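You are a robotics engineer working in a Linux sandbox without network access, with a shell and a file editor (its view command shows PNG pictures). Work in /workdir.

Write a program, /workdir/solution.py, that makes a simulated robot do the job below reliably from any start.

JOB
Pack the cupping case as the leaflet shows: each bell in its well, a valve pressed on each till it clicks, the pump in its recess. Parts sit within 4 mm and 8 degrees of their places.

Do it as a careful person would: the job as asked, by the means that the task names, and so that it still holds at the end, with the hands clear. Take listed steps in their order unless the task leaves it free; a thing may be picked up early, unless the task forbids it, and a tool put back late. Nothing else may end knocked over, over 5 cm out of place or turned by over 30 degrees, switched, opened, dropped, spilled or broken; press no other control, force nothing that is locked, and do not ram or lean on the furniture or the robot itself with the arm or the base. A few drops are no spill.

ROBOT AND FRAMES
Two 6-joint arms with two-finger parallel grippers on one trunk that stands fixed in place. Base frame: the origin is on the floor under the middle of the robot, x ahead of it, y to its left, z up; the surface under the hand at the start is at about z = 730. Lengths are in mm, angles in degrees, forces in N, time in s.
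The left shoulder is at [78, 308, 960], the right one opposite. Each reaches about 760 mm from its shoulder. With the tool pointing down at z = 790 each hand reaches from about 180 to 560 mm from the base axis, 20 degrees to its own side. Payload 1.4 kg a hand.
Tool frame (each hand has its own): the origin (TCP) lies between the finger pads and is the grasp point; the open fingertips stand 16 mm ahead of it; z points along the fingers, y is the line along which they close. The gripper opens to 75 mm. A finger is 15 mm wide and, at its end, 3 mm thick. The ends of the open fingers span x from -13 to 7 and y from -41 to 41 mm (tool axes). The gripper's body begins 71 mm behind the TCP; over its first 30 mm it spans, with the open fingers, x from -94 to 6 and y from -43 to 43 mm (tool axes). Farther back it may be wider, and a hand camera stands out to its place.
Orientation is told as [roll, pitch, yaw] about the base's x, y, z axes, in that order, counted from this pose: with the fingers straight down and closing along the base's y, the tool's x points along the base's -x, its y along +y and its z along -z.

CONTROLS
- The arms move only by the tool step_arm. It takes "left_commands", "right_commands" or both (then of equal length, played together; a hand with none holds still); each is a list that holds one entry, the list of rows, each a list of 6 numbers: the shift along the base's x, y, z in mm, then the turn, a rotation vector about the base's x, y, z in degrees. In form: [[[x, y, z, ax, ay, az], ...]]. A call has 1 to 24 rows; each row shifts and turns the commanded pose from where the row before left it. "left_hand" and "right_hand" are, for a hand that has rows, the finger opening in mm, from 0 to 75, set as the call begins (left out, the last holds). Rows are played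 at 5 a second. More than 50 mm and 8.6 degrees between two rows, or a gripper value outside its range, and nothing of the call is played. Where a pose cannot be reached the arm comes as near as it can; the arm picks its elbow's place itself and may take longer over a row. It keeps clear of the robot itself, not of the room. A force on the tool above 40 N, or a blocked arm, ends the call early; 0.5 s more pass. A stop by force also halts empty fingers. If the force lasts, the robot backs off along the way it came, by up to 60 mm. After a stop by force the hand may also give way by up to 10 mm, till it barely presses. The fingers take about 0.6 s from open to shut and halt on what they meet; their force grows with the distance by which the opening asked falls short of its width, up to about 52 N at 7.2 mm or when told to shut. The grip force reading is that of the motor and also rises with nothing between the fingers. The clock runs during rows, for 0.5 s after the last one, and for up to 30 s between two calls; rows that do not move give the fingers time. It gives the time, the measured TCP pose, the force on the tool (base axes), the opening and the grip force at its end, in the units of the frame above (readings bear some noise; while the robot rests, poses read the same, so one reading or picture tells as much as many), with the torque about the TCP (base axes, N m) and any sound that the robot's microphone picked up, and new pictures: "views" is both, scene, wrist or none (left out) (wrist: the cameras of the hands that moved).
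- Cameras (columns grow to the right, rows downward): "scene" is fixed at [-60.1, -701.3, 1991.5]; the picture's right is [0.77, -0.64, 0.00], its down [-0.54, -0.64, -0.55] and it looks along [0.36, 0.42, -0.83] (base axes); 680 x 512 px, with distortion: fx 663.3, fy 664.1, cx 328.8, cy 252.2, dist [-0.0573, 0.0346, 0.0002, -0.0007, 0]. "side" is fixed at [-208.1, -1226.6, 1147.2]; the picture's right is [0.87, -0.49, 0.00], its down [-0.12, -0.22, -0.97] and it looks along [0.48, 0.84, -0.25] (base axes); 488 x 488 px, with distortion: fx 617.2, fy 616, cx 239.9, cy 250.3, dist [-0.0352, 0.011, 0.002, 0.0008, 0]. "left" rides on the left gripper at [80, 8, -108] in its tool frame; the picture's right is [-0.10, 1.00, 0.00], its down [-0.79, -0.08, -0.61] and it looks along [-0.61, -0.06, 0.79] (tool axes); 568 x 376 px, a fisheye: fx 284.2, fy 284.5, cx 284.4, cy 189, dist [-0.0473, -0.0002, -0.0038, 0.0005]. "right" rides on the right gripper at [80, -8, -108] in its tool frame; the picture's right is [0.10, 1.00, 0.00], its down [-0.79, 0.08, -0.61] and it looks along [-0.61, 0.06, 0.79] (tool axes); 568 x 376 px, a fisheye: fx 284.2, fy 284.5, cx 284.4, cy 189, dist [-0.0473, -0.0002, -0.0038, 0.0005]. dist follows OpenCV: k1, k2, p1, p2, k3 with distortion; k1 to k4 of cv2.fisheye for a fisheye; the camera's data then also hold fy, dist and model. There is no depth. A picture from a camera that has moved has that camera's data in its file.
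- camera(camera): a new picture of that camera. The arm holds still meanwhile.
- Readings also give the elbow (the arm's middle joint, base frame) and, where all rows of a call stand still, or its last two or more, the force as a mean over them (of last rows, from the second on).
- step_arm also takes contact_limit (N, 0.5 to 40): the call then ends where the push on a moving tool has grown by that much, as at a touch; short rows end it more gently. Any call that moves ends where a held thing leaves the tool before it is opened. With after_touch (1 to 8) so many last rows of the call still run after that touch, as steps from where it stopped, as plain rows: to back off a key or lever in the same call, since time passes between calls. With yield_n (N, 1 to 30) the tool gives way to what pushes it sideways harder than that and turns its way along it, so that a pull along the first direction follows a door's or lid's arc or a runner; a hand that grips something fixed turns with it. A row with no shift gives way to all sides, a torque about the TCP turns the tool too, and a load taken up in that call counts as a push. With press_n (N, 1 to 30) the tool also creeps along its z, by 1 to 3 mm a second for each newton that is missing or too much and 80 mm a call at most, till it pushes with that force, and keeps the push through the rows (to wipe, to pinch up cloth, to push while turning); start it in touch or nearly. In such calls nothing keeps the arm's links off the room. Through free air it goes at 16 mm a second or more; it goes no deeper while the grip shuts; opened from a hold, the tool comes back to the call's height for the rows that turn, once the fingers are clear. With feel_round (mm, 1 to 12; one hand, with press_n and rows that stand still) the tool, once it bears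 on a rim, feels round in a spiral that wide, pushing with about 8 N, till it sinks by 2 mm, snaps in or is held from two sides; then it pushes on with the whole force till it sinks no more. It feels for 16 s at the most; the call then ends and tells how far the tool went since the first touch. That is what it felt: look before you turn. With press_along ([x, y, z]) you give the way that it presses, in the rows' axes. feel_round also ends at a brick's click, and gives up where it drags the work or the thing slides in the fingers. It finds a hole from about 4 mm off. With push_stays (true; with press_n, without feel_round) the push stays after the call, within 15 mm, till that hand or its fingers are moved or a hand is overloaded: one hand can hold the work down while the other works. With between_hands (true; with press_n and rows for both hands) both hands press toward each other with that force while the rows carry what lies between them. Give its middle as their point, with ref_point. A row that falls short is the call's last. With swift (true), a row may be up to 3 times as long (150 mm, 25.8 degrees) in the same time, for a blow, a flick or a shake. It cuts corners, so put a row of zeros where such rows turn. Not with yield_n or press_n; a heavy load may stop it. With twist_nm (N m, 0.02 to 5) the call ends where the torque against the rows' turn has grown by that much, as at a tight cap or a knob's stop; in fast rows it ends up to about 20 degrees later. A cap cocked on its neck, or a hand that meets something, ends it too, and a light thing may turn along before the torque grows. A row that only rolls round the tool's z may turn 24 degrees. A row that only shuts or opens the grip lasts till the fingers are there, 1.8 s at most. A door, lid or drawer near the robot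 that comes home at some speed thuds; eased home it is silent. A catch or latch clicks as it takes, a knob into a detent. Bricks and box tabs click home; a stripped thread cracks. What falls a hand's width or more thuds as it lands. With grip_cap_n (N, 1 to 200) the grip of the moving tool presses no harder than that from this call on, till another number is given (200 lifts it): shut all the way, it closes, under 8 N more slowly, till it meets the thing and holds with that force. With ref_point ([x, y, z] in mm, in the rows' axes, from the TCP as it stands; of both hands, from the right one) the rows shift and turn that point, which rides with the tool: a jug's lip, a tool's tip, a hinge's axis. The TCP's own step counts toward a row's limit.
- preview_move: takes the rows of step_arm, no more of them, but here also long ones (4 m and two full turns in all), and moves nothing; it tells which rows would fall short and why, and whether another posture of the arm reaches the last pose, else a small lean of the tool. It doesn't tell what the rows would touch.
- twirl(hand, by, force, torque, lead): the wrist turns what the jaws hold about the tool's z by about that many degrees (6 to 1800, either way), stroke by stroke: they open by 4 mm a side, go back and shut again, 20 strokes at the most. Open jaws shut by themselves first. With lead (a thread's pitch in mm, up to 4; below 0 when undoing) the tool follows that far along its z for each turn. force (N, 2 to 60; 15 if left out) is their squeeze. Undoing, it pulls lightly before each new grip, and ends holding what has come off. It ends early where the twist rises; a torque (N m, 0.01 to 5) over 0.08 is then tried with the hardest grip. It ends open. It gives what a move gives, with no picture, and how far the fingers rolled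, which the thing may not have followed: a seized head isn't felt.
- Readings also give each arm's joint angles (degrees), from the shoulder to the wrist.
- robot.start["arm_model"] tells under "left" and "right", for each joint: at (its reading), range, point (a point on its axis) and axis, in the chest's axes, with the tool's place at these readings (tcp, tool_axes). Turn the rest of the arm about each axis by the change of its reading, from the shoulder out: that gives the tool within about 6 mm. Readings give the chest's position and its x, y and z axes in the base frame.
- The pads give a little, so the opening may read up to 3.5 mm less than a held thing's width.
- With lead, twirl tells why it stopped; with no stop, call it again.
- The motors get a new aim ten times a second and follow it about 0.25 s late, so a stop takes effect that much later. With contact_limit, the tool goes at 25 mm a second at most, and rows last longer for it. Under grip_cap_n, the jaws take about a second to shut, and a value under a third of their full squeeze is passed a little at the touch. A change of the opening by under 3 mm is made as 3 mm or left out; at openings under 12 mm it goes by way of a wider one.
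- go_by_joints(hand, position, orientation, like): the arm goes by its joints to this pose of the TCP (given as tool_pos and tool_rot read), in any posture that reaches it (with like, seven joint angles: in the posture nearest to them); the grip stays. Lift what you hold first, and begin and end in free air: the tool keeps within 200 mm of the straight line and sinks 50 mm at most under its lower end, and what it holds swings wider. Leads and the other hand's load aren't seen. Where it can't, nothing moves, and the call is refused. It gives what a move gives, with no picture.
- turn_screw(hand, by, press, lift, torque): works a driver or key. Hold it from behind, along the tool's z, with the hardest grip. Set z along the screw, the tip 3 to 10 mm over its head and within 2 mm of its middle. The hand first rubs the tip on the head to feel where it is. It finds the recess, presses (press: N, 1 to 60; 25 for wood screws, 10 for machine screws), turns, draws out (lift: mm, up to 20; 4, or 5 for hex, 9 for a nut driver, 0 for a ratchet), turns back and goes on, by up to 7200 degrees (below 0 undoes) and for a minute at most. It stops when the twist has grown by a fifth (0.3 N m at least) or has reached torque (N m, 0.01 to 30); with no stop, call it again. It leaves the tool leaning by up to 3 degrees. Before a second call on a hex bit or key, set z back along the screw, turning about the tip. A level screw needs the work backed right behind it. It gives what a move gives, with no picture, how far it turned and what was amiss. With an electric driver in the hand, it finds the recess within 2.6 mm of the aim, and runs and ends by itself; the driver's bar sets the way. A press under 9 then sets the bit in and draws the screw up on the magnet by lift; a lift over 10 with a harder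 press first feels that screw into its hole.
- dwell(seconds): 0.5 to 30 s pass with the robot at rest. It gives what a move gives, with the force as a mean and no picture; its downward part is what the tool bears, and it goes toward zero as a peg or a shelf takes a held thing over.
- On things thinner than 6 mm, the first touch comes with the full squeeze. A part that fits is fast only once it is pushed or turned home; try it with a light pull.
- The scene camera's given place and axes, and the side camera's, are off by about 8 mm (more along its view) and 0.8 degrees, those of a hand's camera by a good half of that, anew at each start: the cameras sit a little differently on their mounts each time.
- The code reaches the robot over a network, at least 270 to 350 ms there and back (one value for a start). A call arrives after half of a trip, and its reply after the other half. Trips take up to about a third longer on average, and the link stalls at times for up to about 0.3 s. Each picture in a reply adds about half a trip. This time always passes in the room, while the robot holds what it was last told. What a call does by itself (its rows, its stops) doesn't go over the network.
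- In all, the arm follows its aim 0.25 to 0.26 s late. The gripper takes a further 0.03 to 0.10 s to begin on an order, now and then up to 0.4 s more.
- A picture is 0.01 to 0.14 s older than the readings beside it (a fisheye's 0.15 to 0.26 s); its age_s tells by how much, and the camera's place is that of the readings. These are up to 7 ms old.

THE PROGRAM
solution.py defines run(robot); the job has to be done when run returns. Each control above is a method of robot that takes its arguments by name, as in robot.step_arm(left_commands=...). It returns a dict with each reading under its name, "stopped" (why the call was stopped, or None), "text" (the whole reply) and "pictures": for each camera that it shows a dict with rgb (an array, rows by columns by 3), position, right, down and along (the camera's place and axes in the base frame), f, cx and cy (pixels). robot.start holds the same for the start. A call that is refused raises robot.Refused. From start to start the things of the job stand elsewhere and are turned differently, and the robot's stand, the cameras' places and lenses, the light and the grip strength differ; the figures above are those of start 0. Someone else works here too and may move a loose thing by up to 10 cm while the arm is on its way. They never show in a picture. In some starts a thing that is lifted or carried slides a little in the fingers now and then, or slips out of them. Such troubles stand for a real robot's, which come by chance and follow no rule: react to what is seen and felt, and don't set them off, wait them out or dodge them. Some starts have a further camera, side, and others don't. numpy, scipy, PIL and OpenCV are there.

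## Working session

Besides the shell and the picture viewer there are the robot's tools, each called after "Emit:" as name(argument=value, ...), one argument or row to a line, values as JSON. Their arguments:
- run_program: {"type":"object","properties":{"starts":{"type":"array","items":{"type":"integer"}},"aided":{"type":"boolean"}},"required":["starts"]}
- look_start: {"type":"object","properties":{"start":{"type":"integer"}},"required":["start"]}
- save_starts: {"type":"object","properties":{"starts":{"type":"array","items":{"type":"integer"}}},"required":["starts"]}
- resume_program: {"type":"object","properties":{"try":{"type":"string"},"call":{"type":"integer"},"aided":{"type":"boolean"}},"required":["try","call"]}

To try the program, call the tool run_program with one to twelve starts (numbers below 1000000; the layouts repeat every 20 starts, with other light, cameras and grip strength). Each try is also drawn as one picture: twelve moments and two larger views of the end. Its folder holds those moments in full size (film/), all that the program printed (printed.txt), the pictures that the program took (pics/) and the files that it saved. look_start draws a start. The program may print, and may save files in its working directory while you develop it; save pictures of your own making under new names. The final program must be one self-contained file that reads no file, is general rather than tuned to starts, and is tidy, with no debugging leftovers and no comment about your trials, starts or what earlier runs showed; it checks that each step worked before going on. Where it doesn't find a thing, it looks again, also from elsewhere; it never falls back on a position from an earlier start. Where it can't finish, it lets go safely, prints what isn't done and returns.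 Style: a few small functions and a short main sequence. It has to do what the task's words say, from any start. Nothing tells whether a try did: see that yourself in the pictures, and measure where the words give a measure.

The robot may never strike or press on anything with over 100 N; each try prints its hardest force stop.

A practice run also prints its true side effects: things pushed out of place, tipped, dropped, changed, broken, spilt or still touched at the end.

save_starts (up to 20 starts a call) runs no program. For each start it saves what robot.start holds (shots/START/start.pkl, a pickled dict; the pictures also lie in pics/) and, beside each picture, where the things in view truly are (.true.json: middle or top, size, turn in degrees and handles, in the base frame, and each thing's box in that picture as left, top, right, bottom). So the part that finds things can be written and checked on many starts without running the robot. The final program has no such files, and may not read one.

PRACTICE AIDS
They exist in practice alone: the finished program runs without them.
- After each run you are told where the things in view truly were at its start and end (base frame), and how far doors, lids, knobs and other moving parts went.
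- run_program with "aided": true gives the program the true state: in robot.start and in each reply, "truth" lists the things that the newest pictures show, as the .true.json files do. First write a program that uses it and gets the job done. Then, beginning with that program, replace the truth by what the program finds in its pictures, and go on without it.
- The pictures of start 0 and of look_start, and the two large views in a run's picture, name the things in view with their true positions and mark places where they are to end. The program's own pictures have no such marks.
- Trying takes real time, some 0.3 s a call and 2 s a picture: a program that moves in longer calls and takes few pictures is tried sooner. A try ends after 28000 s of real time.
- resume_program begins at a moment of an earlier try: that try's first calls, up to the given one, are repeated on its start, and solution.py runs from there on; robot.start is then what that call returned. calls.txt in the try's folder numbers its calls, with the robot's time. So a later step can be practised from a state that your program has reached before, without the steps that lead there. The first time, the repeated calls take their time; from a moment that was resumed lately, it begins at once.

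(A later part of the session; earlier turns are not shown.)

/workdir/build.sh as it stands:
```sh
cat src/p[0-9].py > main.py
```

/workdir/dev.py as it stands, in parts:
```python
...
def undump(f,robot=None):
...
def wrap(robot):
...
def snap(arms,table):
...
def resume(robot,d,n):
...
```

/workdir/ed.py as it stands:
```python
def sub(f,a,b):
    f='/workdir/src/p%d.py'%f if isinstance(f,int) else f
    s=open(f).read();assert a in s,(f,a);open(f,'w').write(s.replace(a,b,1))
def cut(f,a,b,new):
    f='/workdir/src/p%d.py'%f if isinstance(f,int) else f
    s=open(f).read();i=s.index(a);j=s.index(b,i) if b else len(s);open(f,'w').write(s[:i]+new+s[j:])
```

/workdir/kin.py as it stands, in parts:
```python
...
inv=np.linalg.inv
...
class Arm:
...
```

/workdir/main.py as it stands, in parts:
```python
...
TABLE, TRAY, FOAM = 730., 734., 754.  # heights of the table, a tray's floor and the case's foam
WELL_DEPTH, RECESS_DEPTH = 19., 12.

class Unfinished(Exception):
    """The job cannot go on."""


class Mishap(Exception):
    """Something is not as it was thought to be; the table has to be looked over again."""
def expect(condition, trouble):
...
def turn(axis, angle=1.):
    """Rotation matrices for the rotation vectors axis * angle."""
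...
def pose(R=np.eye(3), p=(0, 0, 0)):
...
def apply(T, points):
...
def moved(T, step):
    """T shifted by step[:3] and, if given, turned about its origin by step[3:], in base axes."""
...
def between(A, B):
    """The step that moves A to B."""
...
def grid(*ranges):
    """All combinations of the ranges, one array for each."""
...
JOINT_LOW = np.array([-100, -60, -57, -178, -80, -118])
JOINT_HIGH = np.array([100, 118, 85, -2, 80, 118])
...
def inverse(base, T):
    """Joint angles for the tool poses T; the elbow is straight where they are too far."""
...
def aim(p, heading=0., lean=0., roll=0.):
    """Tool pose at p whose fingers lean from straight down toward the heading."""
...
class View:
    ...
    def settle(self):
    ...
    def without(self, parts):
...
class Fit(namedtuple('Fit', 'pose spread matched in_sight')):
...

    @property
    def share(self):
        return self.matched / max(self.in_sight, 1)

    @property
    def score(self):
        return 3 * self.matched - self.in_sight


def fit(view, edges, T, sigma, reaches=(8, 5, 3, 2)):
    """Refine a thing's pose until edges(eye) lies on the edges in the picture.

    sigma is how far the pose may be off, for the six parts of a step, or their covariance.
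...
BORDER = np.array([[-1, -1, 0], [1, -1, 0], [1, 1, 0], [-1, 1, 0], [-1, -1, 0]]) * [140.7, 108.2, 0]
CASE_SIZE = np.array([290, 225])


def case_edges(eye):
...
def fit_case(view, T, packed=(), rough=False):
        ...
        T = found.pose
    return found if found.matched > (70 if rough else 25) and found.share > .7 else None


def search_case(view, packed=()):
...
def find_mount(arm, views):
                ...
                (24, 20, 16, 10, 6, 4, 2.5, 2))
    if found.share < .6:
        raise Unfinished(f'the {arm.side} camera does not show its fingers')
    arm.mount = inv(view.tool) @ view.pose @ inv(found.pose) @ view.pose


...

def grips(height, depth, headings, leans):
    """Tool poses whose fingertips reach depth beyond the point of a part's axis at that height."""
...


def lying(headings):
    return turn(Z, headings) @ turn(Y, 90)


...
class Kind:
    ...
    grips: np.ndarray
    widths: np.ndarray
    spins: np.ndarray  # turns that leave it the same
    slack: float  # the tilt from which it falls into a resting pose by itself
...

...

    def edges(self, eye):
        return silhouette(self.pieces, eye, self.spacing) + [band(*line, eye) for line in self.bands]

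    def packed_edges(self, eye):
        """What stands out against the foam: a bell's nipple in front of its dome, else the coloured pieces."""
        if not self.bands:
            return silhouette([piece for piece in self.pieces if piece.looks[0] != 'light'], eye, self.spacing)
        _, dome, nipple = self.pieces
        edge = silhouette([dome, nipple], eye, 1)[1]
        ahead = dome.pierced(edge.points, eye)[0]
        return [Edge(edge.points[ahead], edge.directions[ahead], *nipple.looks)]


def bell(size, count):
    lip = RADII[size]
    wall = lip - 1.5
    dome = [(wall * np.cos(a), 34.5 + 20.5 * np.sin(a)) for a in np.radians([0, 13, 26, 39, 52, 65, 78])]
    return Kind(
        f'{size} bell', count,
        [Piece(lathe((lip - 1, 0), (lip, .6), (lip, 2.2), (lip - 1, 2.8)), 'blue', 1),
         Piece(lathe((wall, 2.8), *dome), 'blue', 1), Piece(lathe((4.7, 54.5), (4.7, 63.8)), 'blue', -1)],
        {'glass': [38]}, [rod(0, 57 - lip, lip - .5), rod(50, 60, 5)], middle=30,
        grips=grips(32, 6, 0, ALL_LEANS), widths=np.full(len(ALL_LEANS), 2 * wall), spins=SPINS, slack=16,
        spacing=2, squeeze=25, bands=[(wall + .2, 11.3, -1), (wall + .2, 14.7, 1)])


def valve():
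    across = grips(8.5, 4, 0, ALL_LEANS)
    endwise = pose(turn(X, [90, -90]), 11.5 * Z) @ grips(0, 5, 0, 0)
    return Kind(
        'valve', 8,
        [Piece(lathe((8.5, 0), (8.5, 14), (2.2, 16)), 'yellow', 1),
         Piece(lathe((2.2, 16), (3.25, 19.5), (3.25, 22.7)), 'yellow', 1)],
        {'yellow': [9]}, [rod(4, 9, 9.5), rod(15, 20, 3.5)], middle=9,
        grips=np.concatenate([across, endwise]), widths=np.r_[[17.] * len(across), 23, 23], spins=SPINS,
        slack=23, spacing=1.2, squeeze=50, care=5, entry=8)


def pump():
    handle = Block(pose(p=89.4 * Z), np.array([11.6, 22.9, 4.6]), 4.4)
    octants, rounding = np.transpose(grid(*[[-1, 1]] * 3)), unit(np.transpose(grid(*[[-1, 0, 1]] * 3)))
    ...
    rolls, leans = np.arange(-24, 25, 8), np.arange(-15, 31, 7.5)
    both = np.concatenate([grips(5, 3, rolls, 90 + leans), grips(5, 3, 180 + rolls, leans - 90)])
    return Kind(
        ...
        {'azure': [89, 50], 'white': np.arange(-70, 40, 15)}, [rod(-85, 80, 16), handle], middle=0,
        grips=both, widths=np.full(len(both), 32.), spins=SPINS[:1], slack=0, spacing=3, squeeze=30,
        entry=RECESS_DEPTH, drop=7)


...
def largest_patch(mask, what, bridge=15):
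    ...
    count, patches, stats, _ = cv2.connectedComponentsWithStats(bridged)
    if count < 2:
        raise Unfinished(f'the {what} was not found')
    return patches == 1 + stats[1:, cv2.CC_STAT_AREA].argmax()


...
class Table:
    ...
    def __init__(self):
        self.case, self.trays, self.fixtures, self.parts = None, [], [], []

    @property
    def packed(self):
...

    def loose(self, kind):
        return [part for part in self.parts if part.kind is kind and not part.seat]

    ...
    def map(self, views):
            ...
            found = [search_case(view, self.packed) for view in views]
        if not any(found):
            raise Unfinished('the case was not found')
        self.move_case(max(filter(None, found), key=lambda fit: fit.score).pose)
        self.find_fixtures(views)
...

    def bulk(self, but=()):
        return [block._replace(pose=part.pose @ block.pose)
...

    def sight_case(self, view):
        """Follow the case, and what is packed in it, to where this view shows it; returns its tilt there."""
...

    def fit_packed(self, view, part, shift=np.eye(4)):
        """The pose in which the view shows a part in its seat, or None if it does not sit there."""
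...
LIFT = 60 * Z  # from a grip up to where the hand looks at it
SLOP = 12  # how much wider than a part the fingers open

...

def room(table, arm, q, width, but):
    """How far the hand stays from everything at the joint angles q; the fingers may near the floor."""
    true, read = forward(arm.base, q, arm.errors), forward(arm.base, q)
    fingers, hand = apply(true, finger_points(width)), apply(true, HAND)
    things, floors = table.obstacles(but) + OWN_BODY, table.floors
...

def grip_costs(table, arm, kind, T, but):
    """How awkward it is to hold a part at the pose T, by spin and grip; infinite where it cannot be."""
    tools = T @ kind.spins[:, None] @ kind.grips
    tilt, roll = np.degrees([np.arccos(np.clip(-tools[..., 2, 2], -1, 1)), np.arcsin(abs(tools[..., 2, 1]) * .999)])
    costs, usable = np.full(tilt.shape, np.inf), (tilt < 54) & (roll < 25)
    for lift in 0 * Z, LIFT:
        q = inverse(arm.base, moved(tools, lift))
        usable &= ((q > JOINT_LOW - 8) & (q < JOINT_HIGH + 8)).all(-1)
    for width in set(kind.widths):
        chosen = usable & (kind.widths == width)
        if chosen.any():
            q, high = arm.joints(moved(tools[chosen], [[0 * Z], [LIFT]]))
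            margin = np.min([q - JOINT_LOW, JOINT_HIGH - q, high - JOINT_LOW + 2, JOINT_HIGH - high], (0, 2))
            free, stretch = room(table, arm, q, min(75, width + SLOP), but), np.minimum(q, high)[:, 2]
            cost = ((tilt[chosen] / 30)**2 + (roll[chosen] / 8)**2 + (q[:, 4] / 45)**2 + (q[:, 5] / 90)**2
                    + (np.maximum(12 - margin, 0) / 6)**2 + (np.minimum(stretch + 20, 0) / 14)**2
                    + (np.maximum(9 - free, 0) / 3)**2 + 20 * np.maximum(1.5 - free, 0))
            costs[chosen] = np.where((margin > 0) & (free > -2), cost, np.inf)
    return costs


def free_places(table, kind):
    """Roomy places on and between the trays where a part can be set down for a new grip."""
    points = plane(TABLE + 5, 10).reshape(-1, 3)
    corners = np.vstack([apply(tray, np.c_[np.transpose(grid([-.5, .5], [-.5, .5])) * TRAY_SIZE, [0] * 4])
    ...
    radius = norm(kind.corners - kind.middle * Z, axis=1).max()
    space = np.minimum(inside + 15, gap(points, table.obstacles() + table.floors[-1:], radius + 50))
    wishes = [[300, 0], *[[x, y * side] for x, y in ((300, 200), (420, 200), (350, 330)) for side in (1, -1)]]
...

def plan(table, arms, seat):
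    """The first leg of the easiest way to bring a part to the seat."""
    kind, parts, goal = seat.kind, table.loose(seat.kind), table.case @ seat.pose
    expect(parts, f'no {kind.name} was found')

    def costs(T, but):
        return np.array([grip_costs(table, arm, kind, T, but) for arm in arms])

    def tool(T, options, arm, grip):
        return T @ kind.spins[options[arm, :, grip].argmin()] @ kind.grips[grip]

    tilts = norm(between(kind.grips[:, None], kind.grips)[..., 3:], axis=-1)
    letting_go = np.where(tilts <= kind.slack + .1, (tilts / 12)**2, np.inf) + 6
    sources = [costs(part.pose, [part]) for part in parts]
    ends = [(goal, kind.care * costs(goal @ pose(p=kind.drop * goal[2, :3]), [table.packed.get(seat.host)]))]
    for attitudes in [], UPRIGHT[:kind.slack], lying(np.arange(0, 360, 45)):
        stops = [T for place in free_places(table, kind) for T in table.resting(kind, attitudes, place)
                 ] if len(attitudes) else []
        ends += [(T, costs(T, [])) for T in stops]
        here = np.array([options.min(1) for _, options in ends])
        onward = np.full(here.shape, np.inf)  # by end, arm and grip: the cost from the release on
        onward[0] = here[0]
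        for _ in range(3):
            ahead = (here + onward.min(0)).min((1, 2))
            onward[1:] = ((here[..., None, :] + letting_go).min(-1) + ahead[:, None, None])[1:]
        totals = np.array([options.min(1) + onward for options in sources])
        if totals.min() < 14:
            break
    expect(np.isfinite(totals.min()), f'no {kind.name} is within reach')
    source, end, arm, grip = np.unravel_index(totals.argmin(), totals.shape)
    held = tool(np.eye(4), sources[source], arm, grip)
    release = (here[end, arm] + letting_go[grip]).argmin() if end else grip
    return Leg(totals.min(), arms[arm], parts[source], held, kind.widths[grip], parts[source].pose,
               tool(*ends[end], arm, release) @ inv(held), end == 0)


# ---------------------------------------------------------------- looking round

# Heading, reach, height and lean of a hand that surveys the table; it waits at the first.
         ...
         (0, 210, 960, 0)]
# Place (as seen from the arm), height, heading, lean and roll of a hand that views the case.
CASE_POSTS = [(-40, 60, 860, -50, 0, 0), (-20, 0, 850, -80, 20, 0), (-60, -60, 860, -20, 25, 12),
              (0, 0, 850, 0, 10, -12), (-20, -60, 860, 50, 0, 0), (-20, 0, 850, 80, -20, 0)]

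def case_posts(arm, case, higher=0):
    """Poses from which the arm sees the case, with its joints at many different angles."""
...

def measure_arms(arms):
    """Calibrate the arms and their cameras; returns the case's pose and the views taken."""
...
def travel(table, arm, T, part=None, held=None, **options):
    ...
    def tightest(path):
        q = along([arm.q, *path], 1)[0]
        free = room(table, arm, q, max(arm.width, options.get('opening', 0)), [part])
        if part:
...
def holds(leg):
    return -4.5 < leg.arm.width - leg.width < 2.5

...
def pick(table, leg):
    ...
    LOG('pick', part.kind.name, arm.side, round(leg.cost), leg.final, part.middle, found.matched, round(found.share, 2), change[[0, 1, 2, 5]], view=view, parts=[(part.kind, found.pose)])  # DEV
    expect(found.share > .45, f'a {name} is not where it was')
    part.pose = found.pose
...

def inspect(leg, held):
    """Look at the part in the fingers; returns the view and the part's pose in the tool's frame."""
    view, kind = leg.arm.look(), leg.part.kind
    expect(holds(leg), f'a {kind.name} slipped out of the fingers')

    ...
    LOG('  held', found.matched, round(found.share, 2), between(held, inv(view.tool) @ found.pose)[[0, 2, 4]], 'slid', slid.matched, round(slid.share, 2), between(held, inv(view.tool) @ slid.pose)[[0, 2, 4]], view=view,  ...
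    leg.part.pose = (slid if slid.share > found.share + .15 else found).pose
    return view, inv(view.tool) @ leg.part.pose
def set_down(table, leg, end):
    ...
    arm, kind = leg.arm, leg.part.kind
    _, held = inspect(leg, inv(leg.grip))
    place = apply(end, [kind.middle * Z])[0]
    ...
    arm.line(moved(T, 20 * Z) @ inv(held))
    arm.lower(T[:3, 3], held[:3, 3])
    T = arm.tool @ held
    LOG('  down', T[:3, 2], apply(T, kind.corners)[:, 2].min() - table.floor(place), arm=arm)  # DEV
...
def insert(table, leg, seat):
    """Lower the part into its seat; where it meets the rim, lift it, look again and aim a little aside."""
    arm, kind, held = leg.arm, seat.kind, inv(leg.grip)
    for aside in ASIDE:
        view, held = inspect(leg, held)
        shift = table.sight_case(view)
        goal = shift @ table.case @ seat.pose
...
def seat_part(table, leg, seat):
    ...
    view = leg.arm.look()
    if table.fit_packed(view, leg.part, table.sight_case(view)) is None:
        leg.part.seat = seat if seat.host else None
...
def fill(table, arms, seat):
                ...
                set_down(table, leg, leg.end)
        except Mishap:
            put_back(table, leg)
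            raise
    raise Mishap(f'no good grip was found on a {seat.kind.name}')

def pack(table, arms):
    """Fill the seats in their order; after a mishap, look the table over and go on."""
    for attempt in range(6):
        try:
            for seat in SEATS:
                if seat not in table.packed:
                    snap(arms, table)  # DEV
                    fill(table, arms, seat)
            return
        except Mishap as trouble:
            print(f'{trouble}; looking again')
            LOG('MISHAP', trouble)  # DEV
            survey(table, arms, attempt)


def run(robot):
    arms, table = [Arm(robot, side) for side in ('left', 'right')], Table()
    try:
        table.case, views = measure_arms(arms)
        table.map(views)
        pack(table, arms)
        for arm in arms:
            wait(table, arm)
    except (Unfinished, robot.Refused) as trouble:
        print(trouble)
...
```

```bash
cd /workdir; cp -r src src_c4; python3 - <<'E'
from ed import *
# shapes and grips
cut(3,"    def edges(self, eye):","def pump():",'''    def edges(self, eye):
        if not self.bands:
            return silhouette(self.pieces, eye, self.spacing)
        return [*silhouette(self.pieces, eye, self.spacing)[:2], *self.packed_edges(eye),
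                *[band(*line, eye) for line in self.bands]]

    def packed_edges(self, eye):
        """What stands out against the foam: a bell's nipple in front of its dome, else the coloured pieces."""
        if not self.bands:
            return silhouette([piece for piece in self.pieces if piece.looks[0] != 'light'], eye, self.spacing)
        _, dome, nipple = self.pieces
        edge = silhouette([dome, nipple], eye, 1)[1]
        ahead = dome.pierced(edge.points, eye)[0]
        return [Edge(edge.points[ahead], edge.directions[ahead], *nipple.looks)]


def bell(size, count):
    lip = RADII[size]
    wall = lip - 1.5
    dome = [(wall * np.cos(a), 54.7 - .8 * wall * (1 - np.sin(a))) for a in np.radians(range(0, 80, 13))]
    return Kind(
        f'{size} bell', count,
        [Piece(lathe((lip - 1, 0), (lip, .6), (lip, 2.2), (lip - 1, 2.8)), 'blue', 1),
         Piece(lathe((wall, 2.8), *dome), 'blue', 1), Piece(lathe((4.7, 54.5), (4.7, 63.8)), 'blue', -1)],
        {'glass': [38]}, [rod(0, 57 - lip, lip - .5), rod(50, 60, 5)], middle=30,
        grips=grips(32, 6, ALL_LEANS, 2 * lip - 1), spins=SPINS, slack=16, spacing=2, squeeze=25,
        bands=[(wall + .2, 11.3, -1), (wall + .2, 14.7, 1)])


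def valve():
    lying_leans = [lean + side for lean in range(-45, 46, 15) for side in (-90, 90)]
    ways = [grips(8.5, 4, ALL_LEANS, 17), grips(8.5, 0, lying_leans, 17, fee=6),
            grips(11.5, 5, 0, 23, skews=[-90, 90], fee=2), grips(8.5, 4, lying_leans, 24, skews=[-45, 45], fee=8)]
    return Kind(
        'valve', 8,
        [Piece(lathe((8.5, 0), (8.5, 14), (2.2, 16)), 'yellow', 1),
         Piece(lathe((2.2, 16), (3.25, 19.5), (3.25, 22.7)), 'yellow', 1)],
        {'yellow': [9]}, [rod(4, 9, 9.5), rod(15, 20, 3.5)], middle=9,
        grips=np.concatenate(ways), spins=SPINS, slack=23, spacing=1.2, squeeze=50, care=5, entry=8)


''')
cut(3,"def grips(height","def lying",'''def grips(height, depth, leans, width, headings=0, skews=0, fee=0):
    """Ways to hold a part whose fingertips reach depth beyond the point of its axis at that height.

    Each has the tool's pose, the part's width there, and a fee if it is too loose to seat the part.
    """
    leans, headings, skews = grid(leans, headings, skews)
    ways = np.zeros(len(leans), [('pose', float, (4, 4)), ('width', float), ('fee', float)])
    ways['pose'] = pose(turn(X, skews), height * Z) @ aim(0 * Z, headings, leans) @ pose(p=[1, 0, depth - 16.5])
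    ways['width'], ways['fee'] = width, fee
    return ways


''')
sub(3,"    widths: np.ndarray\n","")
sub(3,"both = np.concatenate([grips(5, 3, rolls, 90 + leans), grips(5, 3, 180 + rolls, leans - 90)])","ways = [grips(5, 3, 90 + leans, 32, rolls), grips(5, 3, leans - 90, 32, 180 + rolls)]")
sub(3,"grips=both, widths=np.full(len(both), 32.), spins","grips=np.concatenate(ways), spins")
# table
sub(5,"""        self.case, self.trays, self.fixtures, self.parts = None, [], [], []
""","""        self.case, self.trays, self.fixtures, self.parts = None, [], [], []
        self.failures = []  # the tool's poses where something went wrong
""")
cut(5,"    @property\n    def floors","    def bulk",'''    @property
    def floors(self):
        foam = [slab(self.case @ pose(p=[x, y, 0]), size, FOAM) for x, y, size in FOAM_BLOCKS]
        return [slab(pose(), (3000, 3000), TABLE), *[slab(tray, TRAY_SIZE, TRAY) for tray in self.trays],
                *foam, slab(self.case, CASE_SIZE, FOAM - RECESS_DEPTH)]

    def floor(self, place):
        """The height of what a thing would rest on there."""
        return max(block.pose[2, 3] + block.half[2] for block in self.floors
                   if gap(np.r_[place[:2], TABLE - 1][None], [block]) < 0)

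''')
sub(2,"CASE_SIZE = np.array([290, 225])\n","CASE_SIZE = np.array([290, 225])\nFOAM_BLOCKS = [(0, 29, (290, 167)), (0, -101, (290, 23)), (-123.5, 0, (43, 225)), (123, 0, (44, 225))]\n")
cut(5,"    def sight_case","    def fit_packed",'''    def sight_case(self, view, needed=True):
        """Follow the case, and what is packed in it, to where this view shows it; returns its tilt there."""
        view = view.without([part for part in self.parts if not part.seat])
        found = fit_case(view, self.case, self.packed)
        LOG('  case', found and (found.matched, round(found.share, 2)), found and between(self.case, found.pose), view=view, case=found.pose if found else self.case)  # DEV
        if not found:
            expect(not needed, 'the case is not where it was')
            return np.eye(4)
        self.move_case(found.pose)
        return found.pose @ inv(self.case)

''')
sub(2,"(70 if rough else 25)","(70 if rough else 40)")
# planner
sub(6,"SLOP = 12","SLOP = 10")
cut(6,"def grip_costs","def free_places",'''def grip_costs(table, arm, kind, T, but):
    """How awkward it is to hold a part at the pose T, by spin and grip; infinite where it cannot be."""
    tools = T @ kind.spins[:, None] @ kind.grips['pose']
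    tilt, roll = np.degrees([np.arccos(np.clip(-tools[..., 2, 2], -1, 1)), np.arcsin(abs(tools[..., 2, 1]) * .999)])
    costs, usable = np.full(tilt.shape, np.inf), (tilt < 54) & (roll < 25)
    for lift in 0 * Z, LIFT:
        q = inverse(arm.base, moved(tools[usable], lift))
        usable[usable] = ((q > JOINT_LOW - 8) & (q < JOINT_HIGH + 8)).all(-1)
    for width in set(kind.grips['width']):
        chosen = usable & (kind.grips['width'] == width)
        if chosen.any():
            q, high = arm.joints(moved(tools[chosen], [[0 * Z], [LIFT]]))
            margin = np.min([q - JOINT_LOW, JOINT_HIGH - q, high - JOINT_LOW + 2, JOINT_HIGH - high], (0, 2))
            free, stretch = room(table, arm, q, [width, width + SLOP], but), np.minimum(q, high)[:, 2]
            failed = sum(norm(between(tools[chosen], tool) / np.repeat([100, 20], 3), axis=1) < 1
                         for tool in table.failures)
            cost = ((tilt[chosen] / 30)**2 + (roll[chosen] / 8)**2 + (q[:, 4] / 45)**2 + (q[:, 5] / 90)**2
                    + (np.maximum(12 - margin, 0) / 6)**2 + (np.minimum(stretch + 20, 0) / 14)**2
                    + (np.maximum(9 - free, 0) / 3)**2 + 20 * np.maximum(1.5 - free, 0) + 8 * failed)
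            costs[chosen] = np.where((margin > 0) & (free > -1), cost, np.inf)
    return costs


''')
sub(6,'''def room(table, arm, q, width, but):
    """How far the hand stays from everything at the joint angles q; the fingers may near the floor."""''','''def room(table, arm, q, widths, but):
    """How far the hand stays from everything at the joint angles q; the fingers may near the floor."""''')
sub(6,"apply(true, finger_points(width)), apply","apply(true, np.vstack([*map(finger_points, widths)])), apply")
sub(8,"max(arm.width, options.get('opening', 0)), [part])","[max(arm.width, options.get('opening', 0))], [part])")
cut(6,"def plan(",None,'''def plan(table, arms, seat):
    """The first leg of the easiest way to bring a part to the seat."""
    kind, parts, goal = seat.kind, table.loose(seat.kind), table.case @ seat.pose
    poses, fees = kind.grips['pose'], kind.grips['fee']
    expect(parts, f'no {kind.name} was found')

    def costs(T, but):
        return np.array([grip_costs(table, arm, kind, T, but) for arm in arms])

    def tool(T, options, arm, grip):
        return T @ kind.spins[options[arm, :, grip].argmin()] @ poses[grip]

    tilts = norm(between(poses[:, None], poses)[..., 3:], axis=-1)
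    letting_go = np.where(tilts <= kind.slack + .1, (tilts / 12)**2, np.inf) + fees[:, None] + 6
    sources = [costs(part.pose, [part]) for part in parts]
    seating = costs(goal @ pose(p=kind.drop * goal[2, :3]), [table.packed.get(seat.host)])
    ends = [(goal, np.where(fees, np.inf, kind.care * seating))]
    for attitudes, lowest in ([], TABLE), (UPRIGHT[:kind.slack], TABLE), (lying(np.arange(0, 360, 45)), TRAY):
        stops = [T for place in free_places(table, kind) if table.floor(place) >= lowest
                 for T in table.resting(kind, attitudes, place)] if len(attitudes) else []
        ends += [(T, costs(T, [])) for T in stops]
        here = np.array([options.min(1) for _, options in ends])
        onward = np.full(here.shape, np.inf)  # by end, arm and grip: the cost from the release on
        onward[0] = here[0]
        for _ in range(3):
            ahead = (here + onward.min(0)).min((1, 2))
            onward[1:] = ((here[..., None, :] + letting_go).min(-1) + ahead[:, None, None])[1:]
        totals = np.array([options.min(1) + onward for options in sources])
        if totals.min() < 14:
            break
    expect(np.isfinite(totals.min()), f'no {kind.name} is within reach')
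    source, end, arm, grip = np.unravel_index(totals.argmin(), totals.shape)
    held = tool(np.eye(4), sources[source], arm, grip)
    release = (here[end, arm] + letting_go[grip]).argmin() if end else grip
    LOG('plan', kind.grips['width'][grip], fees[grip], totals.min())  # DEV
    return Leg(totals.min(), arms[arm], parts[source], held, kind.grips['width'][grip], parts[source].pose,
               tool(*ends[end], arm, release) @ inv(held), end == 0)
''')
sub(6,"table.floors[-1:]","table.floors[-1:]")
# handling
sub(8,"-4.5 < leg.arm.width - leg.width < 2.5","-4.5 < leg.arm.width - leg.width < .7")
sub(8,"expect(found.share > .45,","expect(found.share > .35,")
sub(8,"def inspect(leg, held):","def inspect(leg):")
sub(8,"    view, kind = leg.arm.look(), leg.part.kind\n","    view, kind, held = leg.arm.look(), leg.part.kind, inv(leg.grip)\n")
sub(8,"slid.share > found.share + .15","slid.matched > 1.2 * found.matched + 6")
sub(8,"inspect(leg, inv(leg.grip))","inspect(leg)")
sub(8,"    arm.lower(T[:3, 3], held[:3, 3])\n","    expect(arm.lower(T[:3, 3], held[:3, 3]) < 8, f'a {kind.name} could not be set down')\n")
sub(8,"arm, kind, held = leg.arm, seat.kind, inv(leg.grip)","arm, kind = leg.arm, seat.kind")
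sub(8,"inspect(leg, held)","inspect(leg)")
sub(8,"shift = table.sight_case(view)","shift = table.sight_case(view, needed=not seat.host)")
sub(8,"table.sight_case(view)) is None","table.sight_case(view, needed=False)) is None")
sub(8,"""        except Mishap:
            put_back""","""        except Mishap:
            table.failures.append(leg.arm.tool)
            put_back""")
E
sh build.sh; cat > t26.py <<'E'
from t6 import *
def load(s):
    f=sorted(glob.glob(f'runs/01[5-9]_start{s}/snap*.pkl')+glob.glob(f'runs/02?_start{s}/snap0054.pkl'))
    arms,W=undump(f[0] if f else f'runs/009_start{s}/setup.pkl')[:2];W.failures=[]
    for p in W.parts:p.seat=None
    return arms,W
for s in sys.argv[1:]:
    L=[];main.LOG=lambda *a,**k:L.append(a[1:3])
    t0=time.time();o=dry(*load(s));print(s,round(time.time()-t0),o,[(int(a),int(b)) for a,b in L if b],flush=True)
E
(python3 t26.py 12 > /tmp/a &  python3 t26.py 15; wait; cat /tmp/a)
```

```text
15 23 l0(0/1) l1(15/1) l2(22/-10) l0(0/19) l1(15/-11) l3(22/-23) l0(0/4) l2(22/19) r9(37/-13) r8l0(7/-13) r16l3(22/-11) r14l0(0/16) r16l2(15/-13) r22l6(30/-10) r19r11l0(0/1) r34r12l0(7/-4) r4(22/-19) [(17, 6)]
12 30 l1(15/7) l1(15/-4) l2(15/-21) l0(7/3) l0(0/-7) l1(7/-12) l0(0/14) l0(0/6) r9(37/-15) r17r6(29/-8) r14r2(15/-17) r20l12l1(7/1) r18r2(15/-16) r20l12l1(7/-14) l26l11l0(0/12) r27l11l0(0/4) l3(14/8) [(24, 8), (24, 8)]
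```

```bash
cd /workdir; cat > solution.py <<'E'
import sys; sys.path.insert(0,'/workdir')
import dev,main
from dev import *
def run(robot):
    robot=dev.wrap(robot)
    arms,W=resume(robot,'016_start15',54);W.failures=[]
    a=arms[1];wait(W,arms[0])
    near=lambda xy:min(W.loose(VALVE),key=lambda p:norm(p.middle[:2]-xy))
    G=VALVE.grips.copy()
    def test(p,ways,name):
        VALVE.grips=ways
        C=np.array([grip_costs(W,b,VALVE,p.pose,[p]) for b in arms]);i,j,k=np.unravel_index(C.argmin(),C.shape);b=arms[i]
        wait(W,arms[1-i])
        leg=Leg(C.min(),b,p,VALVE.spins[j]@ways['pose'][k],ways['width'][k],p.pose,p.pose,False)
        LOG('TEST',name,C.min())
        try:
            if not pick(W,leg):return
            T=b.tool;inspect(leg)
            b.follow(b.path(b.post(0,330,900,20)));inspect(leg)
            b.follow(b.path(T))
            end=W.resting(VALVE,leg.start[:3,:3],np.array([500,-187,740.]))
            travel(W,b,moved(end@leg.grip,LIFT),p,inv(leg.grip));set_down(W,leg,end)
        except Mishap as e:
            LOG('MISHAP',e);put_back(W,leg)
    L=[l+s for l in range(-45,46,15) for s in (-90,90)]
    p=near([522,-187])
    test(p,grips(8.5,0,L,17),'d0')
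    test(p,grips(8.5,-2,L,17),'d-2')
    test(p,grips(8.5,4,L,24,skews=45),'s45')
    test(p,grips(8.5,4,L,24,skews=-45),'s-45')
    test(p,grips(8.5,-3.5,L,17),'d-3.5')
    W.parts.remove(p)
    p=near([301,-84]);VALVE.grips=G
    try:fill(W,arms,VALVE_SEATS[0]) if 0 else None
    except Mishap as e:LOG(e)
    W.parts.append(Part(VALVE,pose(p=[500,-187,734])))
    VALVE.grips=G[G['fee']==6]
    C=np.array([grip_costs(W,b,VALVE,p.pose,[p]) for b in arms]);i,j,k=np.unravel_index(C.argmin(),C.shape);b=arms[i];wait(W,arms[1-i])
    leg=Leg(C.min(),b,p,VALVE.spins[j]@VALVE.grips['pose'][k],17,p.pose,p.pose,False)
    try:pick(W,leg);inspect(leg);put_back(W,leg)
    except Mishap as e:LOG(e);put_back(W,leg)
E
```

```text
(no output)
```

Emit:
resume_program(
  try="016_start15",
  call=54,
  aided=true,
)

```text
start 15: the program ran to its end; ended at 276 s after 120 calls; force stops 0; side effects: none; picture: runs/017_start15/film.png
truly, at the start (base frame, mm): cupping case middle [455.0, 89.0, 744.0], turned 8.0 degrees; medium cupping bell middle [471.0, 573.0, 762.0], turned 142.0 degrees; large cupping bell middle [302.0, 579.0, 762.0], turned -103.0 degrees; large cupping bell middle [570.0, 456.0, 766.0], turned -32.0 degrees; large cupping bell middle [318.0, 389.0, 766.0], turned 51.0 degrees; small cupping bell middle [568.0, 269.0, 766.0], turned 90.0 degrees; small cupping bell middle [350.0, 475.0, 766.0], turned -1.0 degrees; medium cupping bell middle [523.0, 358.0, 766.0], turned -46.0 degrees; medium cupping bell middle [422.0, 277.0, 766.0], turned 51.0 degrees; hand pump middle [390.0, -163.0, 750.0], turned -79.0 degrees; cup valve middle [543.0, -102.0, 742.0], turned -87.0 degrees; cup valve middle [301.0, -84.0, 742.0], turned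 -97.0 degrees; cup valve middle [560.0, -235.0, 745.0], turned 0.0 degrees; cup valve middle [560.0, -295.0, 745.0], turned 0.0 degrees; cup valve middle [509.0, -90.0, 742.0], turned 70.0 degrees; cup valve middle [522.0, -187.0, 742.0], turned 147.0 degrees
truly, at the end (base frame, mm): cupping case middle [455.0, 89.0, 744.0], turned 8.0 degrees; medium cupping bell middle [471.0, 573.0, 762.0], turned 142.0 degrees; large cupping bell middle [302.0, 579.0, 762.0], turned -103.0 degrees; large cupping bell middle [570.0, 456.0, 766.0], turned -32.0 degrees; large cupping bell middle [318.0, 389.0, 766.0], turned 51.0 degrees; small cupping bell middle [568.0, 269.0, 766.0], turned 90.0 degrees; small cupping bell middle [350.0, 475.0, 766.0], turned -1.0 degrees; medium cupping bell middle [523.0, 358.0, 766.0], turned -46.0 degrees; medium cupping bell middle [422.0, 277.0, 766.0], turned 51.0 degrees; hand pump middle [389.0, -163.0, 750.0], turned -79.0 degrees; cup valve middle [541.0, -102.0, 743.0], turned -175.0 degrees; cup valve middle [302.0, -85.0, 743.0], turned -97.0 degrees; cup valve middle [560.0, -235.0, 745.0], turned 0.0 degrees; cup valve middle [560.0, -295.0, 745.0], turned 0.0 degrees; cup valve middle [511.0, -91.0, 743.0], turned -16.0 degrees; cup valve middle [489.0, -194.0, 743.0], turned -135.0 degrees
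```

```bash
cd /workdir; cut -c1-150 runs/017_start15/trace.txt | grep -v ' low .*\[.* [12][0-9]\.[0-9 ]\]'; python3 - <<'E'
from t17 import *
ims=[]
for f in sorted(glob.glob('runs/017_start15/o*.pkl')):
    v,parts,_=undump(f);k,T=parts[0];ims.append(show(v,k.edges,T,half=45,s=3))
sheet(ims,'v/a.png',6,labels=range(1,40))
E
```

```text
#54 TEST d0 0.73 
#56 pick valve right 1 False [ 524.5 -186.4  742.3] 77 0.97 [ 0.5 -1.8 -1.  -2.8] [o001]
#60       low [1.2 0.4 6.2] 2.27 F[-0.9, -0.4, 0.4] 
#61       low [ 0.4 -0.6 -0.2] 2.06 F[-3.4, -1.6, 0.9] 
#62   shut 15.9 [ 0.4 -0.5 -0.2 -0.3 -0.5  0. ] F[-1.4, -0.6, 1.4] 
#64   held 35 0.97 [0.5 0.3 0. ] slid 35 0.97 [ 0.3  0.4 -1.2] F[-0.3, -0.7, -1.6] 
#66   held 27 0.77 [ 0.8 -0.4 -0. ] slid 30 0.83 [ 0.5 -0.2 -1.4] F[1.9, 1.3, 0.7] 
#69   held 32 0.89 [0.5 0.3 0. ] slid 33 0.92 [ 0.3  0.3 -1.2] F[3.5, 1.2, -0.7] 
#73       low [-1.   0.1  4. ] 0 F[-6.5, -1.6, 1.9] 
#74       low [-0.4  0.3 -0.3] 0 F[1.1, 0.8, 1.1] 
#74   down [-0.7  0.7 -0. ] -0.39 F[1.1, 0.8, 1.1] 
#76 TEST d-2 0.7 
#78 pick valve right 1 False [ 499.6 -186.8  742.5] 81 0.99 [ 1.6  2.8 -1.   0.6] [o005]
#82       low [0.5 0.3 3.7] 0.11 F[0.9, 0.4, -0.1] 
#83       low [-0.4  0.   0.4] 0.47 F[0.6, 0.4, 0.7] 
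#84   shut 15.6 [-1.1 -0.2 -1.   0.1  0.5  0.1] F[-2.9, -0.5, 1.8] 
#86   held 38 1.0 [-2.  -0.2 -0. ] slid 39 1.0 [-2.1 -0.3 -2. ] F[-0.4, -0.2, -1.0] 
#88   held 33 0.87 [-1.7 -0.6  0. ] slid 36 0.9 [-2.2 -0.6 -3.2] F[1.0, 1.1, -0.5] 
#91   held 36 0.95 [-2.2  0.2 -0. ] slid 39 0.97 [-2.9  0.9 -2.3] F[0.2, -0.7, -0.1] 
#94       low [-0.7 -0.5  9.9] 0.95 F[2.3, -0.4, 0.9] 
#95       low [-1.1 -1.   0.2] 0 F[-7.3, -1.4, 0.6] 
#95   down [-0.7  0.7  0. ] 0.24 F[-7.3, -1.4, 0.6] 
#97 TEST s45 0.28 
#99 pick valve right 0 False [ 498.9 -187.9  742.5] 80 0.96 [ 0.5 -1.3 -1.1  1. ] [o009]
#103       low [-0.3  0.4  9.1] 0 F[1.0, 0.7, 0.8] 
#104       low [0.  0.8 1.7] 0.61 F[1.3, -0.2, 0.0] 
#105       low [ 0.   0.5 -0.9] 0 F[0.6, -0.1, 1.5] 
#106   shut 20.5 [ 1.2  0.8 -0.9  0.1 -1.  -0. ] F[2.6, -0.1, 0.5] 
#108   held 26 0.54 [-0.1 -0.7 -0.1] slid 41 0.82 [  0.2  -3.2 -14.9] F[-0.8, -0.4, -1.4] 
#110   held 24 0.5 [-0.2 -0.9 -0.1] slid 36 0.72 [  0.5  -3.8 -14.7] F[2.1, 0.2, 0.3] 
#113   held 23 0.48 [-0.1 -0.7 -0. ] slid 39 0.78 [  0.   -3.1 -15.4] F[-3.1, -1.3, -1.4] 
#116       low [-0.7  0.1  5.4] 0 F[-1.7, -1.1, 0.4] 
#117       low [-0.4  0.4 -0.2] 0 F[-4.5, -0.8, 2.1] 
#117   down [-0.7  0.7 -0.2] -0.14 F[-4.5, -0.8, 2.1] 
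#119 TEST s-45 1.2 
#121 pick valve right 1 False [ 499.5 -186.5  742.5] 85 0.98 [ 3.4  0.5 -0.9  9. ] [o013]
#125       low [ 0.2 -0.6  5. ] 0.52 F[-0.1, -0.3, 1.5] 
#126       low [-0.2 -0.6  0. ] 0.53 F[-1.6, 0.4, 0.3] 
#127   shut 20.3 [-0.5 -0.6 -0.1 -0.3 -0.1 -0.6] F[-1.4, 0.7, 0.3] 
#129   held 48 0.98 [ 0.4 -0.  -0.1] slid 48 1.0 [0.3 0.5 2.4] F[-1.0, 0.7, -1.2] 
#131   held 38 0.78 [ 0.1  0.3 -0.1] slid 46 0.84 [ 0.6 -1.4 -8.9] F[2.4, 0.7, 0.1] 
#134   held 49 1.0 [ 0.5 -0.1 -0.1] slid 49 0.98 [ 0.5 -0.3 -1.7] F[2.0, 0.0, 0.6] 
#138       low [-0.9  0.1  2.6] 0.09 F[-2.0, -0.4, 1.9] 
#139       low [-1.3  0.1 -1.1] 0 F[-0.3, 0.6, 0.8] 
#139   down [-0.7  0.7 -0. ] -1.17 F[-0.3, 0.6, 0.8] 
#141 TEST d-3.5 0.67 
#143 pick valve right 1 False [ 498.8 -186.9  742.5] 80 0.96 [-1.8 -0.5 -0.5 -0.9] [o017]
#147       low [0.  0.8 5. ] 0.21 F[0.9, -0.7, 0.8] 
#148       low [0.7 0.7 0.2] 0.41 F[0.2, -0.4, 0.5] 
#149   shut 0.0 [ 3.4  1.3  4.8  0.5 -0.7  0.4] F[-1.7, -0.1, 2.1] 
#151 MISHAP the grip on a valve failed 
#155 pick valve right 11 False [298.7 -82.6 742.5] 64 0.79 [ 0.8 -0.1 -0.9  1. ] [o018]
#159       low [-1.3  0.3  5.9] 0 F[0.9, 0.3, 1.3] 
#160       low [-1.9 -0.5 -0.7] 0 F[-4.0, -1.9, 2.5] 
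#161   shut 15.9 [-2.  -0.3 -0.6  0.2 -0.5  0.4] F[-1.3, 0.2, 0.8] 
#163   held 39 0.95 [-2.4 -0.4 -0. ] slid 41 0.98 [-3.   0.5 -0.2] F[-0.5, -0.5, -1.3] 
#167       low [ 0.   0.5 54.4] 0.25 F[2.9, 1.4, -0.1] 
#168       low [-0.9  0.2 43. ] 0.85 F[0.2, 0.1, 1.1] 
#169       low [ 0.5  0.5 31.7] 1.56 F[-0.5, 1.7, 3.5] 
#171       low [0.4 0.3 7.2] 1.1 F[0.5, -0.5, 2.1] 
#172       low [-0.5 -0.2 -0.6] 0.49 F[1.3, -0.3, 1.7] 
```

View /workdir/v/a.png

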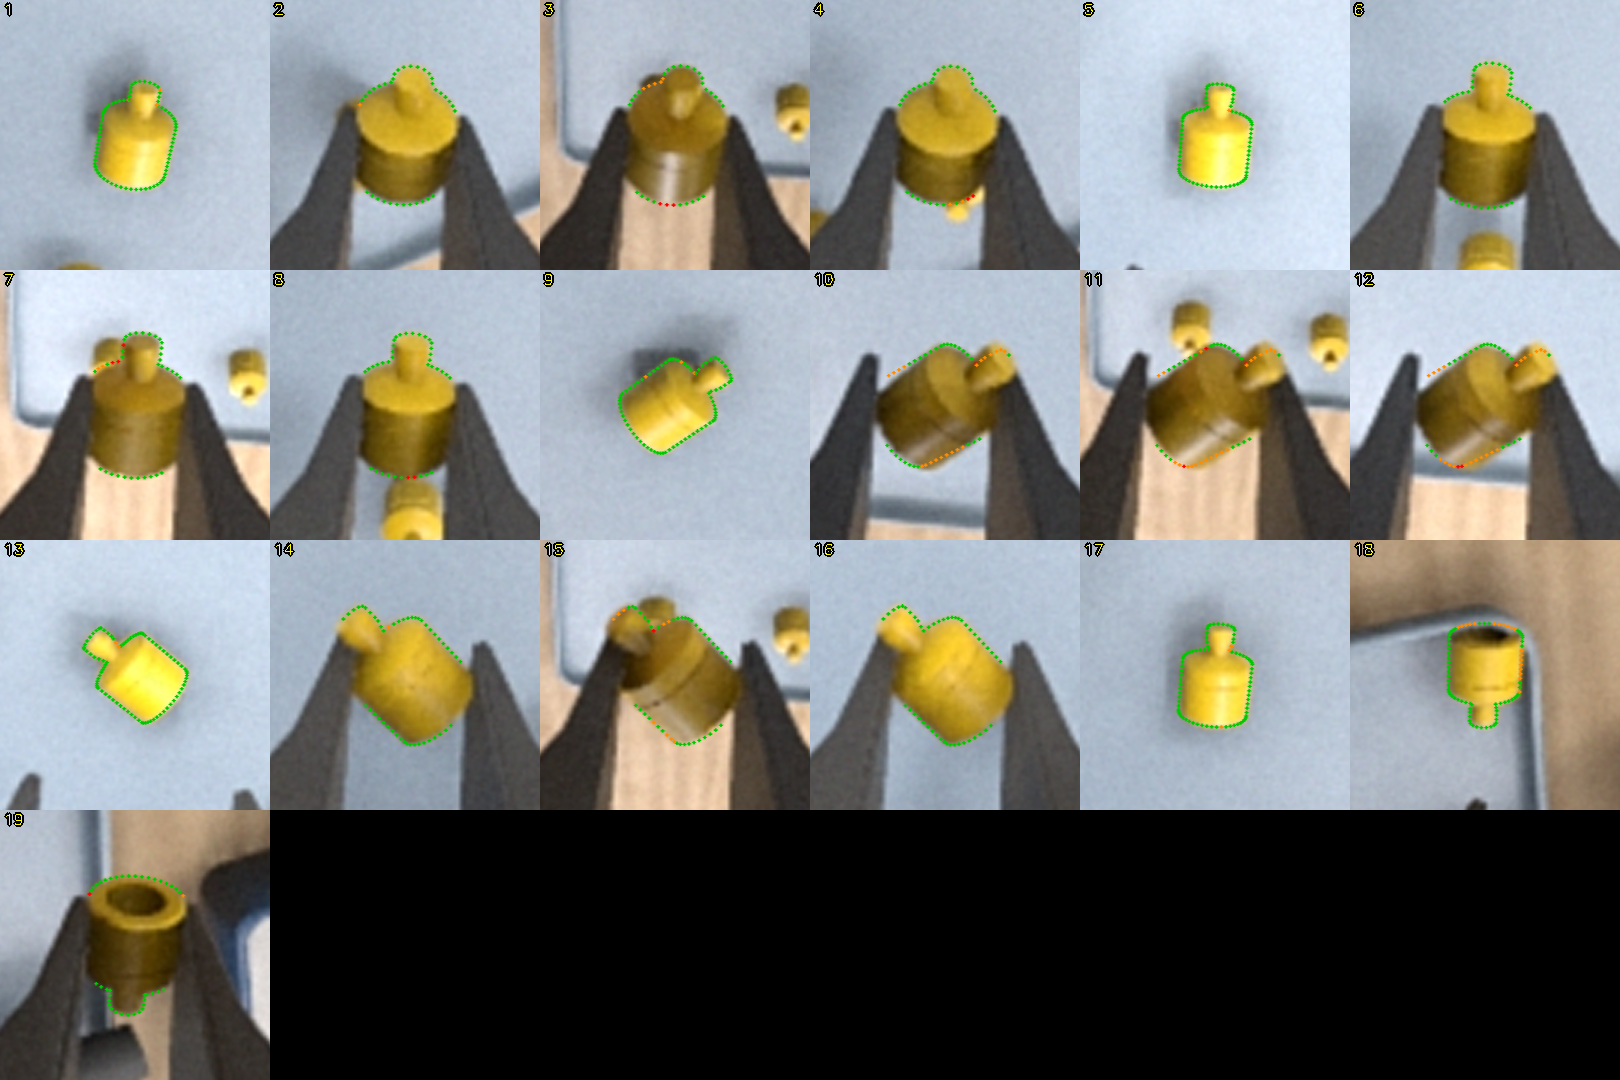

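```bash
cd /workdir; python3 - <<'E'
from ed import *
sub(3,"lying_leans, 24, skews","lying_leans, 22.5, skews")
sub(1,'''class Unfinished(Exception):
    """The job cannot go on."""


''','')
sub(2,"""    if found.share < .6:
        raise Unfinished(f'the {arm.side} camera does not show its fingers')
""","""    expect(found.share > .6, f'the {arm.side} camera does not show its fingers')
""")
sub(5,"""    if count < 2:
        raise Unfinished(f'the {what} was not found')
""","""    expect(count > 1, f'the {what} was not found')
""")
sub(5,"""        if not any(found):
            raise Unfinished('the case was not found')
""","""        expect(any(found), 'the case was not found')
""")
cut(7,"# Place (as seen","CASE_POSTS =","""SHIFTS = np.array([(0, 0, 0, 0), (12, -30, -20, 0), (-12, 20, -20, 6)])  # of these posts, for another look
# Place (as seen from the arm), height, heading, lean and roll of a hand that views the case.
""")
sub(7,"def case_posts(",'''def table_posts(arm, attempt):
    return [arm.post(*post + SHIFTS[attempt % len(SHIFTS)]) for post in POSTS]


def case_posts(''')
cut(7,"def measure_arms",None,'''def measure_arms(arms, attempt):
    """Calibrate the arms and their cameras; returns the case's pose and the views taken."""
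    views = {arm: visit(arm, table_posts(arm, attempt)) for arm in arms}
    sightings = []
    for arm in arms:
        find_mount(arm, views[arm])
        for view in views[arm]:
            view.settle()
        sightings += [(view, found) for view in views[arm][3:] if (found := search_case(view))]
    expect(sightings, 'the case was not found')
    case = max(sightings, key=lambda sighting: sighting[1].matched)[1].pose
    for arm in arms:
        close = visit(arm, case_posts(arm, case))
        sightings += [(view, found) for view in close if (found := search_case(view))]
        views[arm] += close
        expect(sum(view.arm is arm for view, _ in sightings) > 3, f'the {arm.side} arm could not be measured')
    case = calibrate(arms, sightings)
    for arm in arms:
        for view in views[arm]:
            view.settle()
        balance_white(arm, views[arm], case)
    return case, [view for arm in arms for view in views[arm]]


def survey(table, arms, attempt):
    """Look the whole table over and map it, from other places at each attempt."""
    if table.case is None:
        table.case, views = measure_arms(arms, attempt)
    else:
        views = [view for arm in arms
                 for view in visit(arm, [*table_posts(arm, attempt), *case_posts(arm, table.case, 35)])]
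    table.map(views)
''')
sub(5,"""    def loose(self, kind):""","""    @property
    def empty(self):
        return [seat for seat in SEATS if seat not in self.packed]

    def loose(self, kind):""")
cut(8,"def pack(",None,'''def pack(table, arms):
    """Fill the seats in their order. Look the table over first, after each mishap and at the end."""
    for attempt in range(7):
        try:
            survey(table, arms, attempt)
            if not table.empty:
                return
            for seat in table.empty:
                snap(arms, table)  # DEV
                fill(table, arms, seat)
        except Mishap as trouble:
            print(trouble)
            LOG('MISHAP', trouble)  # DEV
        for arm in arms if table.case is not None else []:
            wait(table, arm)


def run(robot):
    arms, table = [Arm(robot, side) for side in ('left', 'right')], Table()
    for arm in arms:
        visit(arm, [])
    pack(table, arms)
    print('not packed: ' + ', '.join(seat.kind.name for seat in table.empty) if table.empty else 'the case is packed')
''')
E
sh build.sh; cat stub.py | head -40; cat > solution.py <<'E'
import sys; sys.path.insert(0,'/workdir')
import dev,main
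def run(robot):
    main.run(dev.wrap(robot))
E
cp solution.py sol_dev.py; sed -n '/^class Log/,$p' kin.py
```

```text
"""smoke test: exact kinematics, fits that agree"""
from dev import *
import tempfile
class Fake:
    Refused=KeyError
    def __init__(s,arms,views):
        s.T={a.side:forward(a.base,a.q) for a in arms};s.w={a.side:75 for a in arms};s.pic={v.arm.side:v.picture for v in views};s.t=0;s.start=s.reply();s.arms=arms
    def reply(s,views=None):
        o=dict(t=s.t,stopped=None,text='heard: snap',pictures=s.pic if views else {})
        for h,T in s.T.items():
            o[h+'_tool_pos']=list(T[:3,3]);o[h+'_tool_rot']=list(Rotation.from_matrix(T[:3,:3]@DOWN).as_euler('xyz',degrees=True));o[h+'_gripper_width']=s.w[h];o[h+'_ft_force']=[0,0,0];o[h+'_grasp_force']=0
        return o
    def step_arm(s,views=None,**k):
        for h in s.T:
            for r in k.get(h+'_commands',[[]])[0]:
                assert norm(r[:3])<50 and norm(r[3:])<8.6,r
                s.T[h]=moved(s.T[h],r);s.t+=.2
            if h+'_hand' in k:s.w[h]=k[h+'_hand'] or s.w[h]-12
        s.t+=.85;return s.reply(views)
def setup(s,d='009'):
    arms,W,V=undump(f'/workdir/runs/{d}_start{s}/setup.pkl');os.chdir(tempfile.mkdtemp())
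    r=wrap(Fake(arms,V))
    for a in arms:a.robot=r
    main.fit=lambda view,edges,T,*a:(edges((inv(T)@view.pose)[:3,3]),Fit(T,np.eye(6),100,100))[1]
    for p in W.parts:p.__dict__.pop('packed',None)
    for a in arms:a.opening=75;a.snapped=False
    return r,arms,W
if __name__=='__main__':
    r,arms,t=setup(int(sys.argv[1]))
    pack(t,arms)
    print(r.r.t,r.n,len(t.packed));os.system('tail -12 trace.txt; rm -r $PWD')
class Log:
    def __init__(s,robot):
        s.n=0;s.r=robot;s.start=robot.start;s.Refused=robot.Refused;s.f=open('log.pkl','wb');s.put('start',{},robot.start)
    def put(s,n,k,o):
        o=dict(o);o['pictures']={c:dict(p,rgb=cv2.imencode('.png',p['rgb'])[1]) for c,p in (o.get('pictures') or {}).items()}
        pickle.dump((n,k,o),s.f);s.f.flush()
    def __getattr__(s,n):
        def f(**k):
            o=getattr(s.r,n)(**k);s.n+=1;s.put(n,k,o);return o
        return f
def load(d):
    L=[];f=open(d+'/log.pkl','rb')
    while True:
        try:n,k,o=pickle.load(f)
        except EOFError:return L
        for p in o['pictures'].values():p['rgb']=cv2.imdecode(p['rgb'],1)
        L.append((n,k,o))
class Arm:
    def __init__(s,robot,h):
        s.r=robot;s.h=h;s.o=robot.start;s.T=tool(s.o,h)
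    def path(s,Ts,settle=2,hand=None,**k):
        rows=[];P=s.T
        for T in Ts:
            rows.append(list(np.r_[T[:3,3]-P[:3,3],Rot.from_matrix(T[:3,:3]@P[:3,:3].T).as_rotvec(degrees=True)]));P=T
        rows+=[[0.]*6]*settle
        while rows:
            a={s.h+'_commands':[rows[:24]]};rows=rows[24:]
            if hand is not None:a[s.h+'_hand']=hand
            kk=dict(k)
            if rows: kk.pop('views',None)
            s.o=s.r.step_arm(**a,**kk);s.T=tool(s.o,s.h)
            if s.o['stopped']: print('STOPPED',s.o['stopped']);break
        return s.o
    def go(s,T,step=35,**k):
        a,b=ik(s.h,s.T),ik(s.h,T)
        for n in range(1,99):
            Ts=[s.T]+[fk(s.h,a+(b-a)*(i+1)/n) for i in range(n)]
            if all(np.linalg.norm(d[:3])<step and np.linalg.norm(d[3:])<8 for d in (log6(inv(A)@B) for A,B in zip(Ts,Ts[1:]))):break
        return s.path(Ts[1:],**k)
    def line(s,T,step=20,**k):
        d=T[:3,3]-s.T[:3,3];w=Rot.from_matrix(T[:3,:3]@s.T[:3,:3].T).as_rotvec(degrees=True)
        n=int(max(1,np.ceil(np.linalg.norm(d)/step),np.ceil(np.linalg.norm(w)/6)))
        return s.path([pose(rv(w*(i+1)/n)@s.T[:3,:3],s.T[:3,3]+d*(i+1)/n) for i in range(n)],**k)
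    def say(s,m=''):
        o,h=s.o,s.h;print(m,o['t'],o[h+'_tool_pos'],o[h+'_tool_rot'],'F',o[h+'_ft_force'],'w',o[h+'_gripper_width'],o[h+'_grasp_force'],o['stopped'],[l for l in o['text'].split('\n') if not l.startswith(('left_','right_','t:','chest')) and 'allow a turn' not in l])
```

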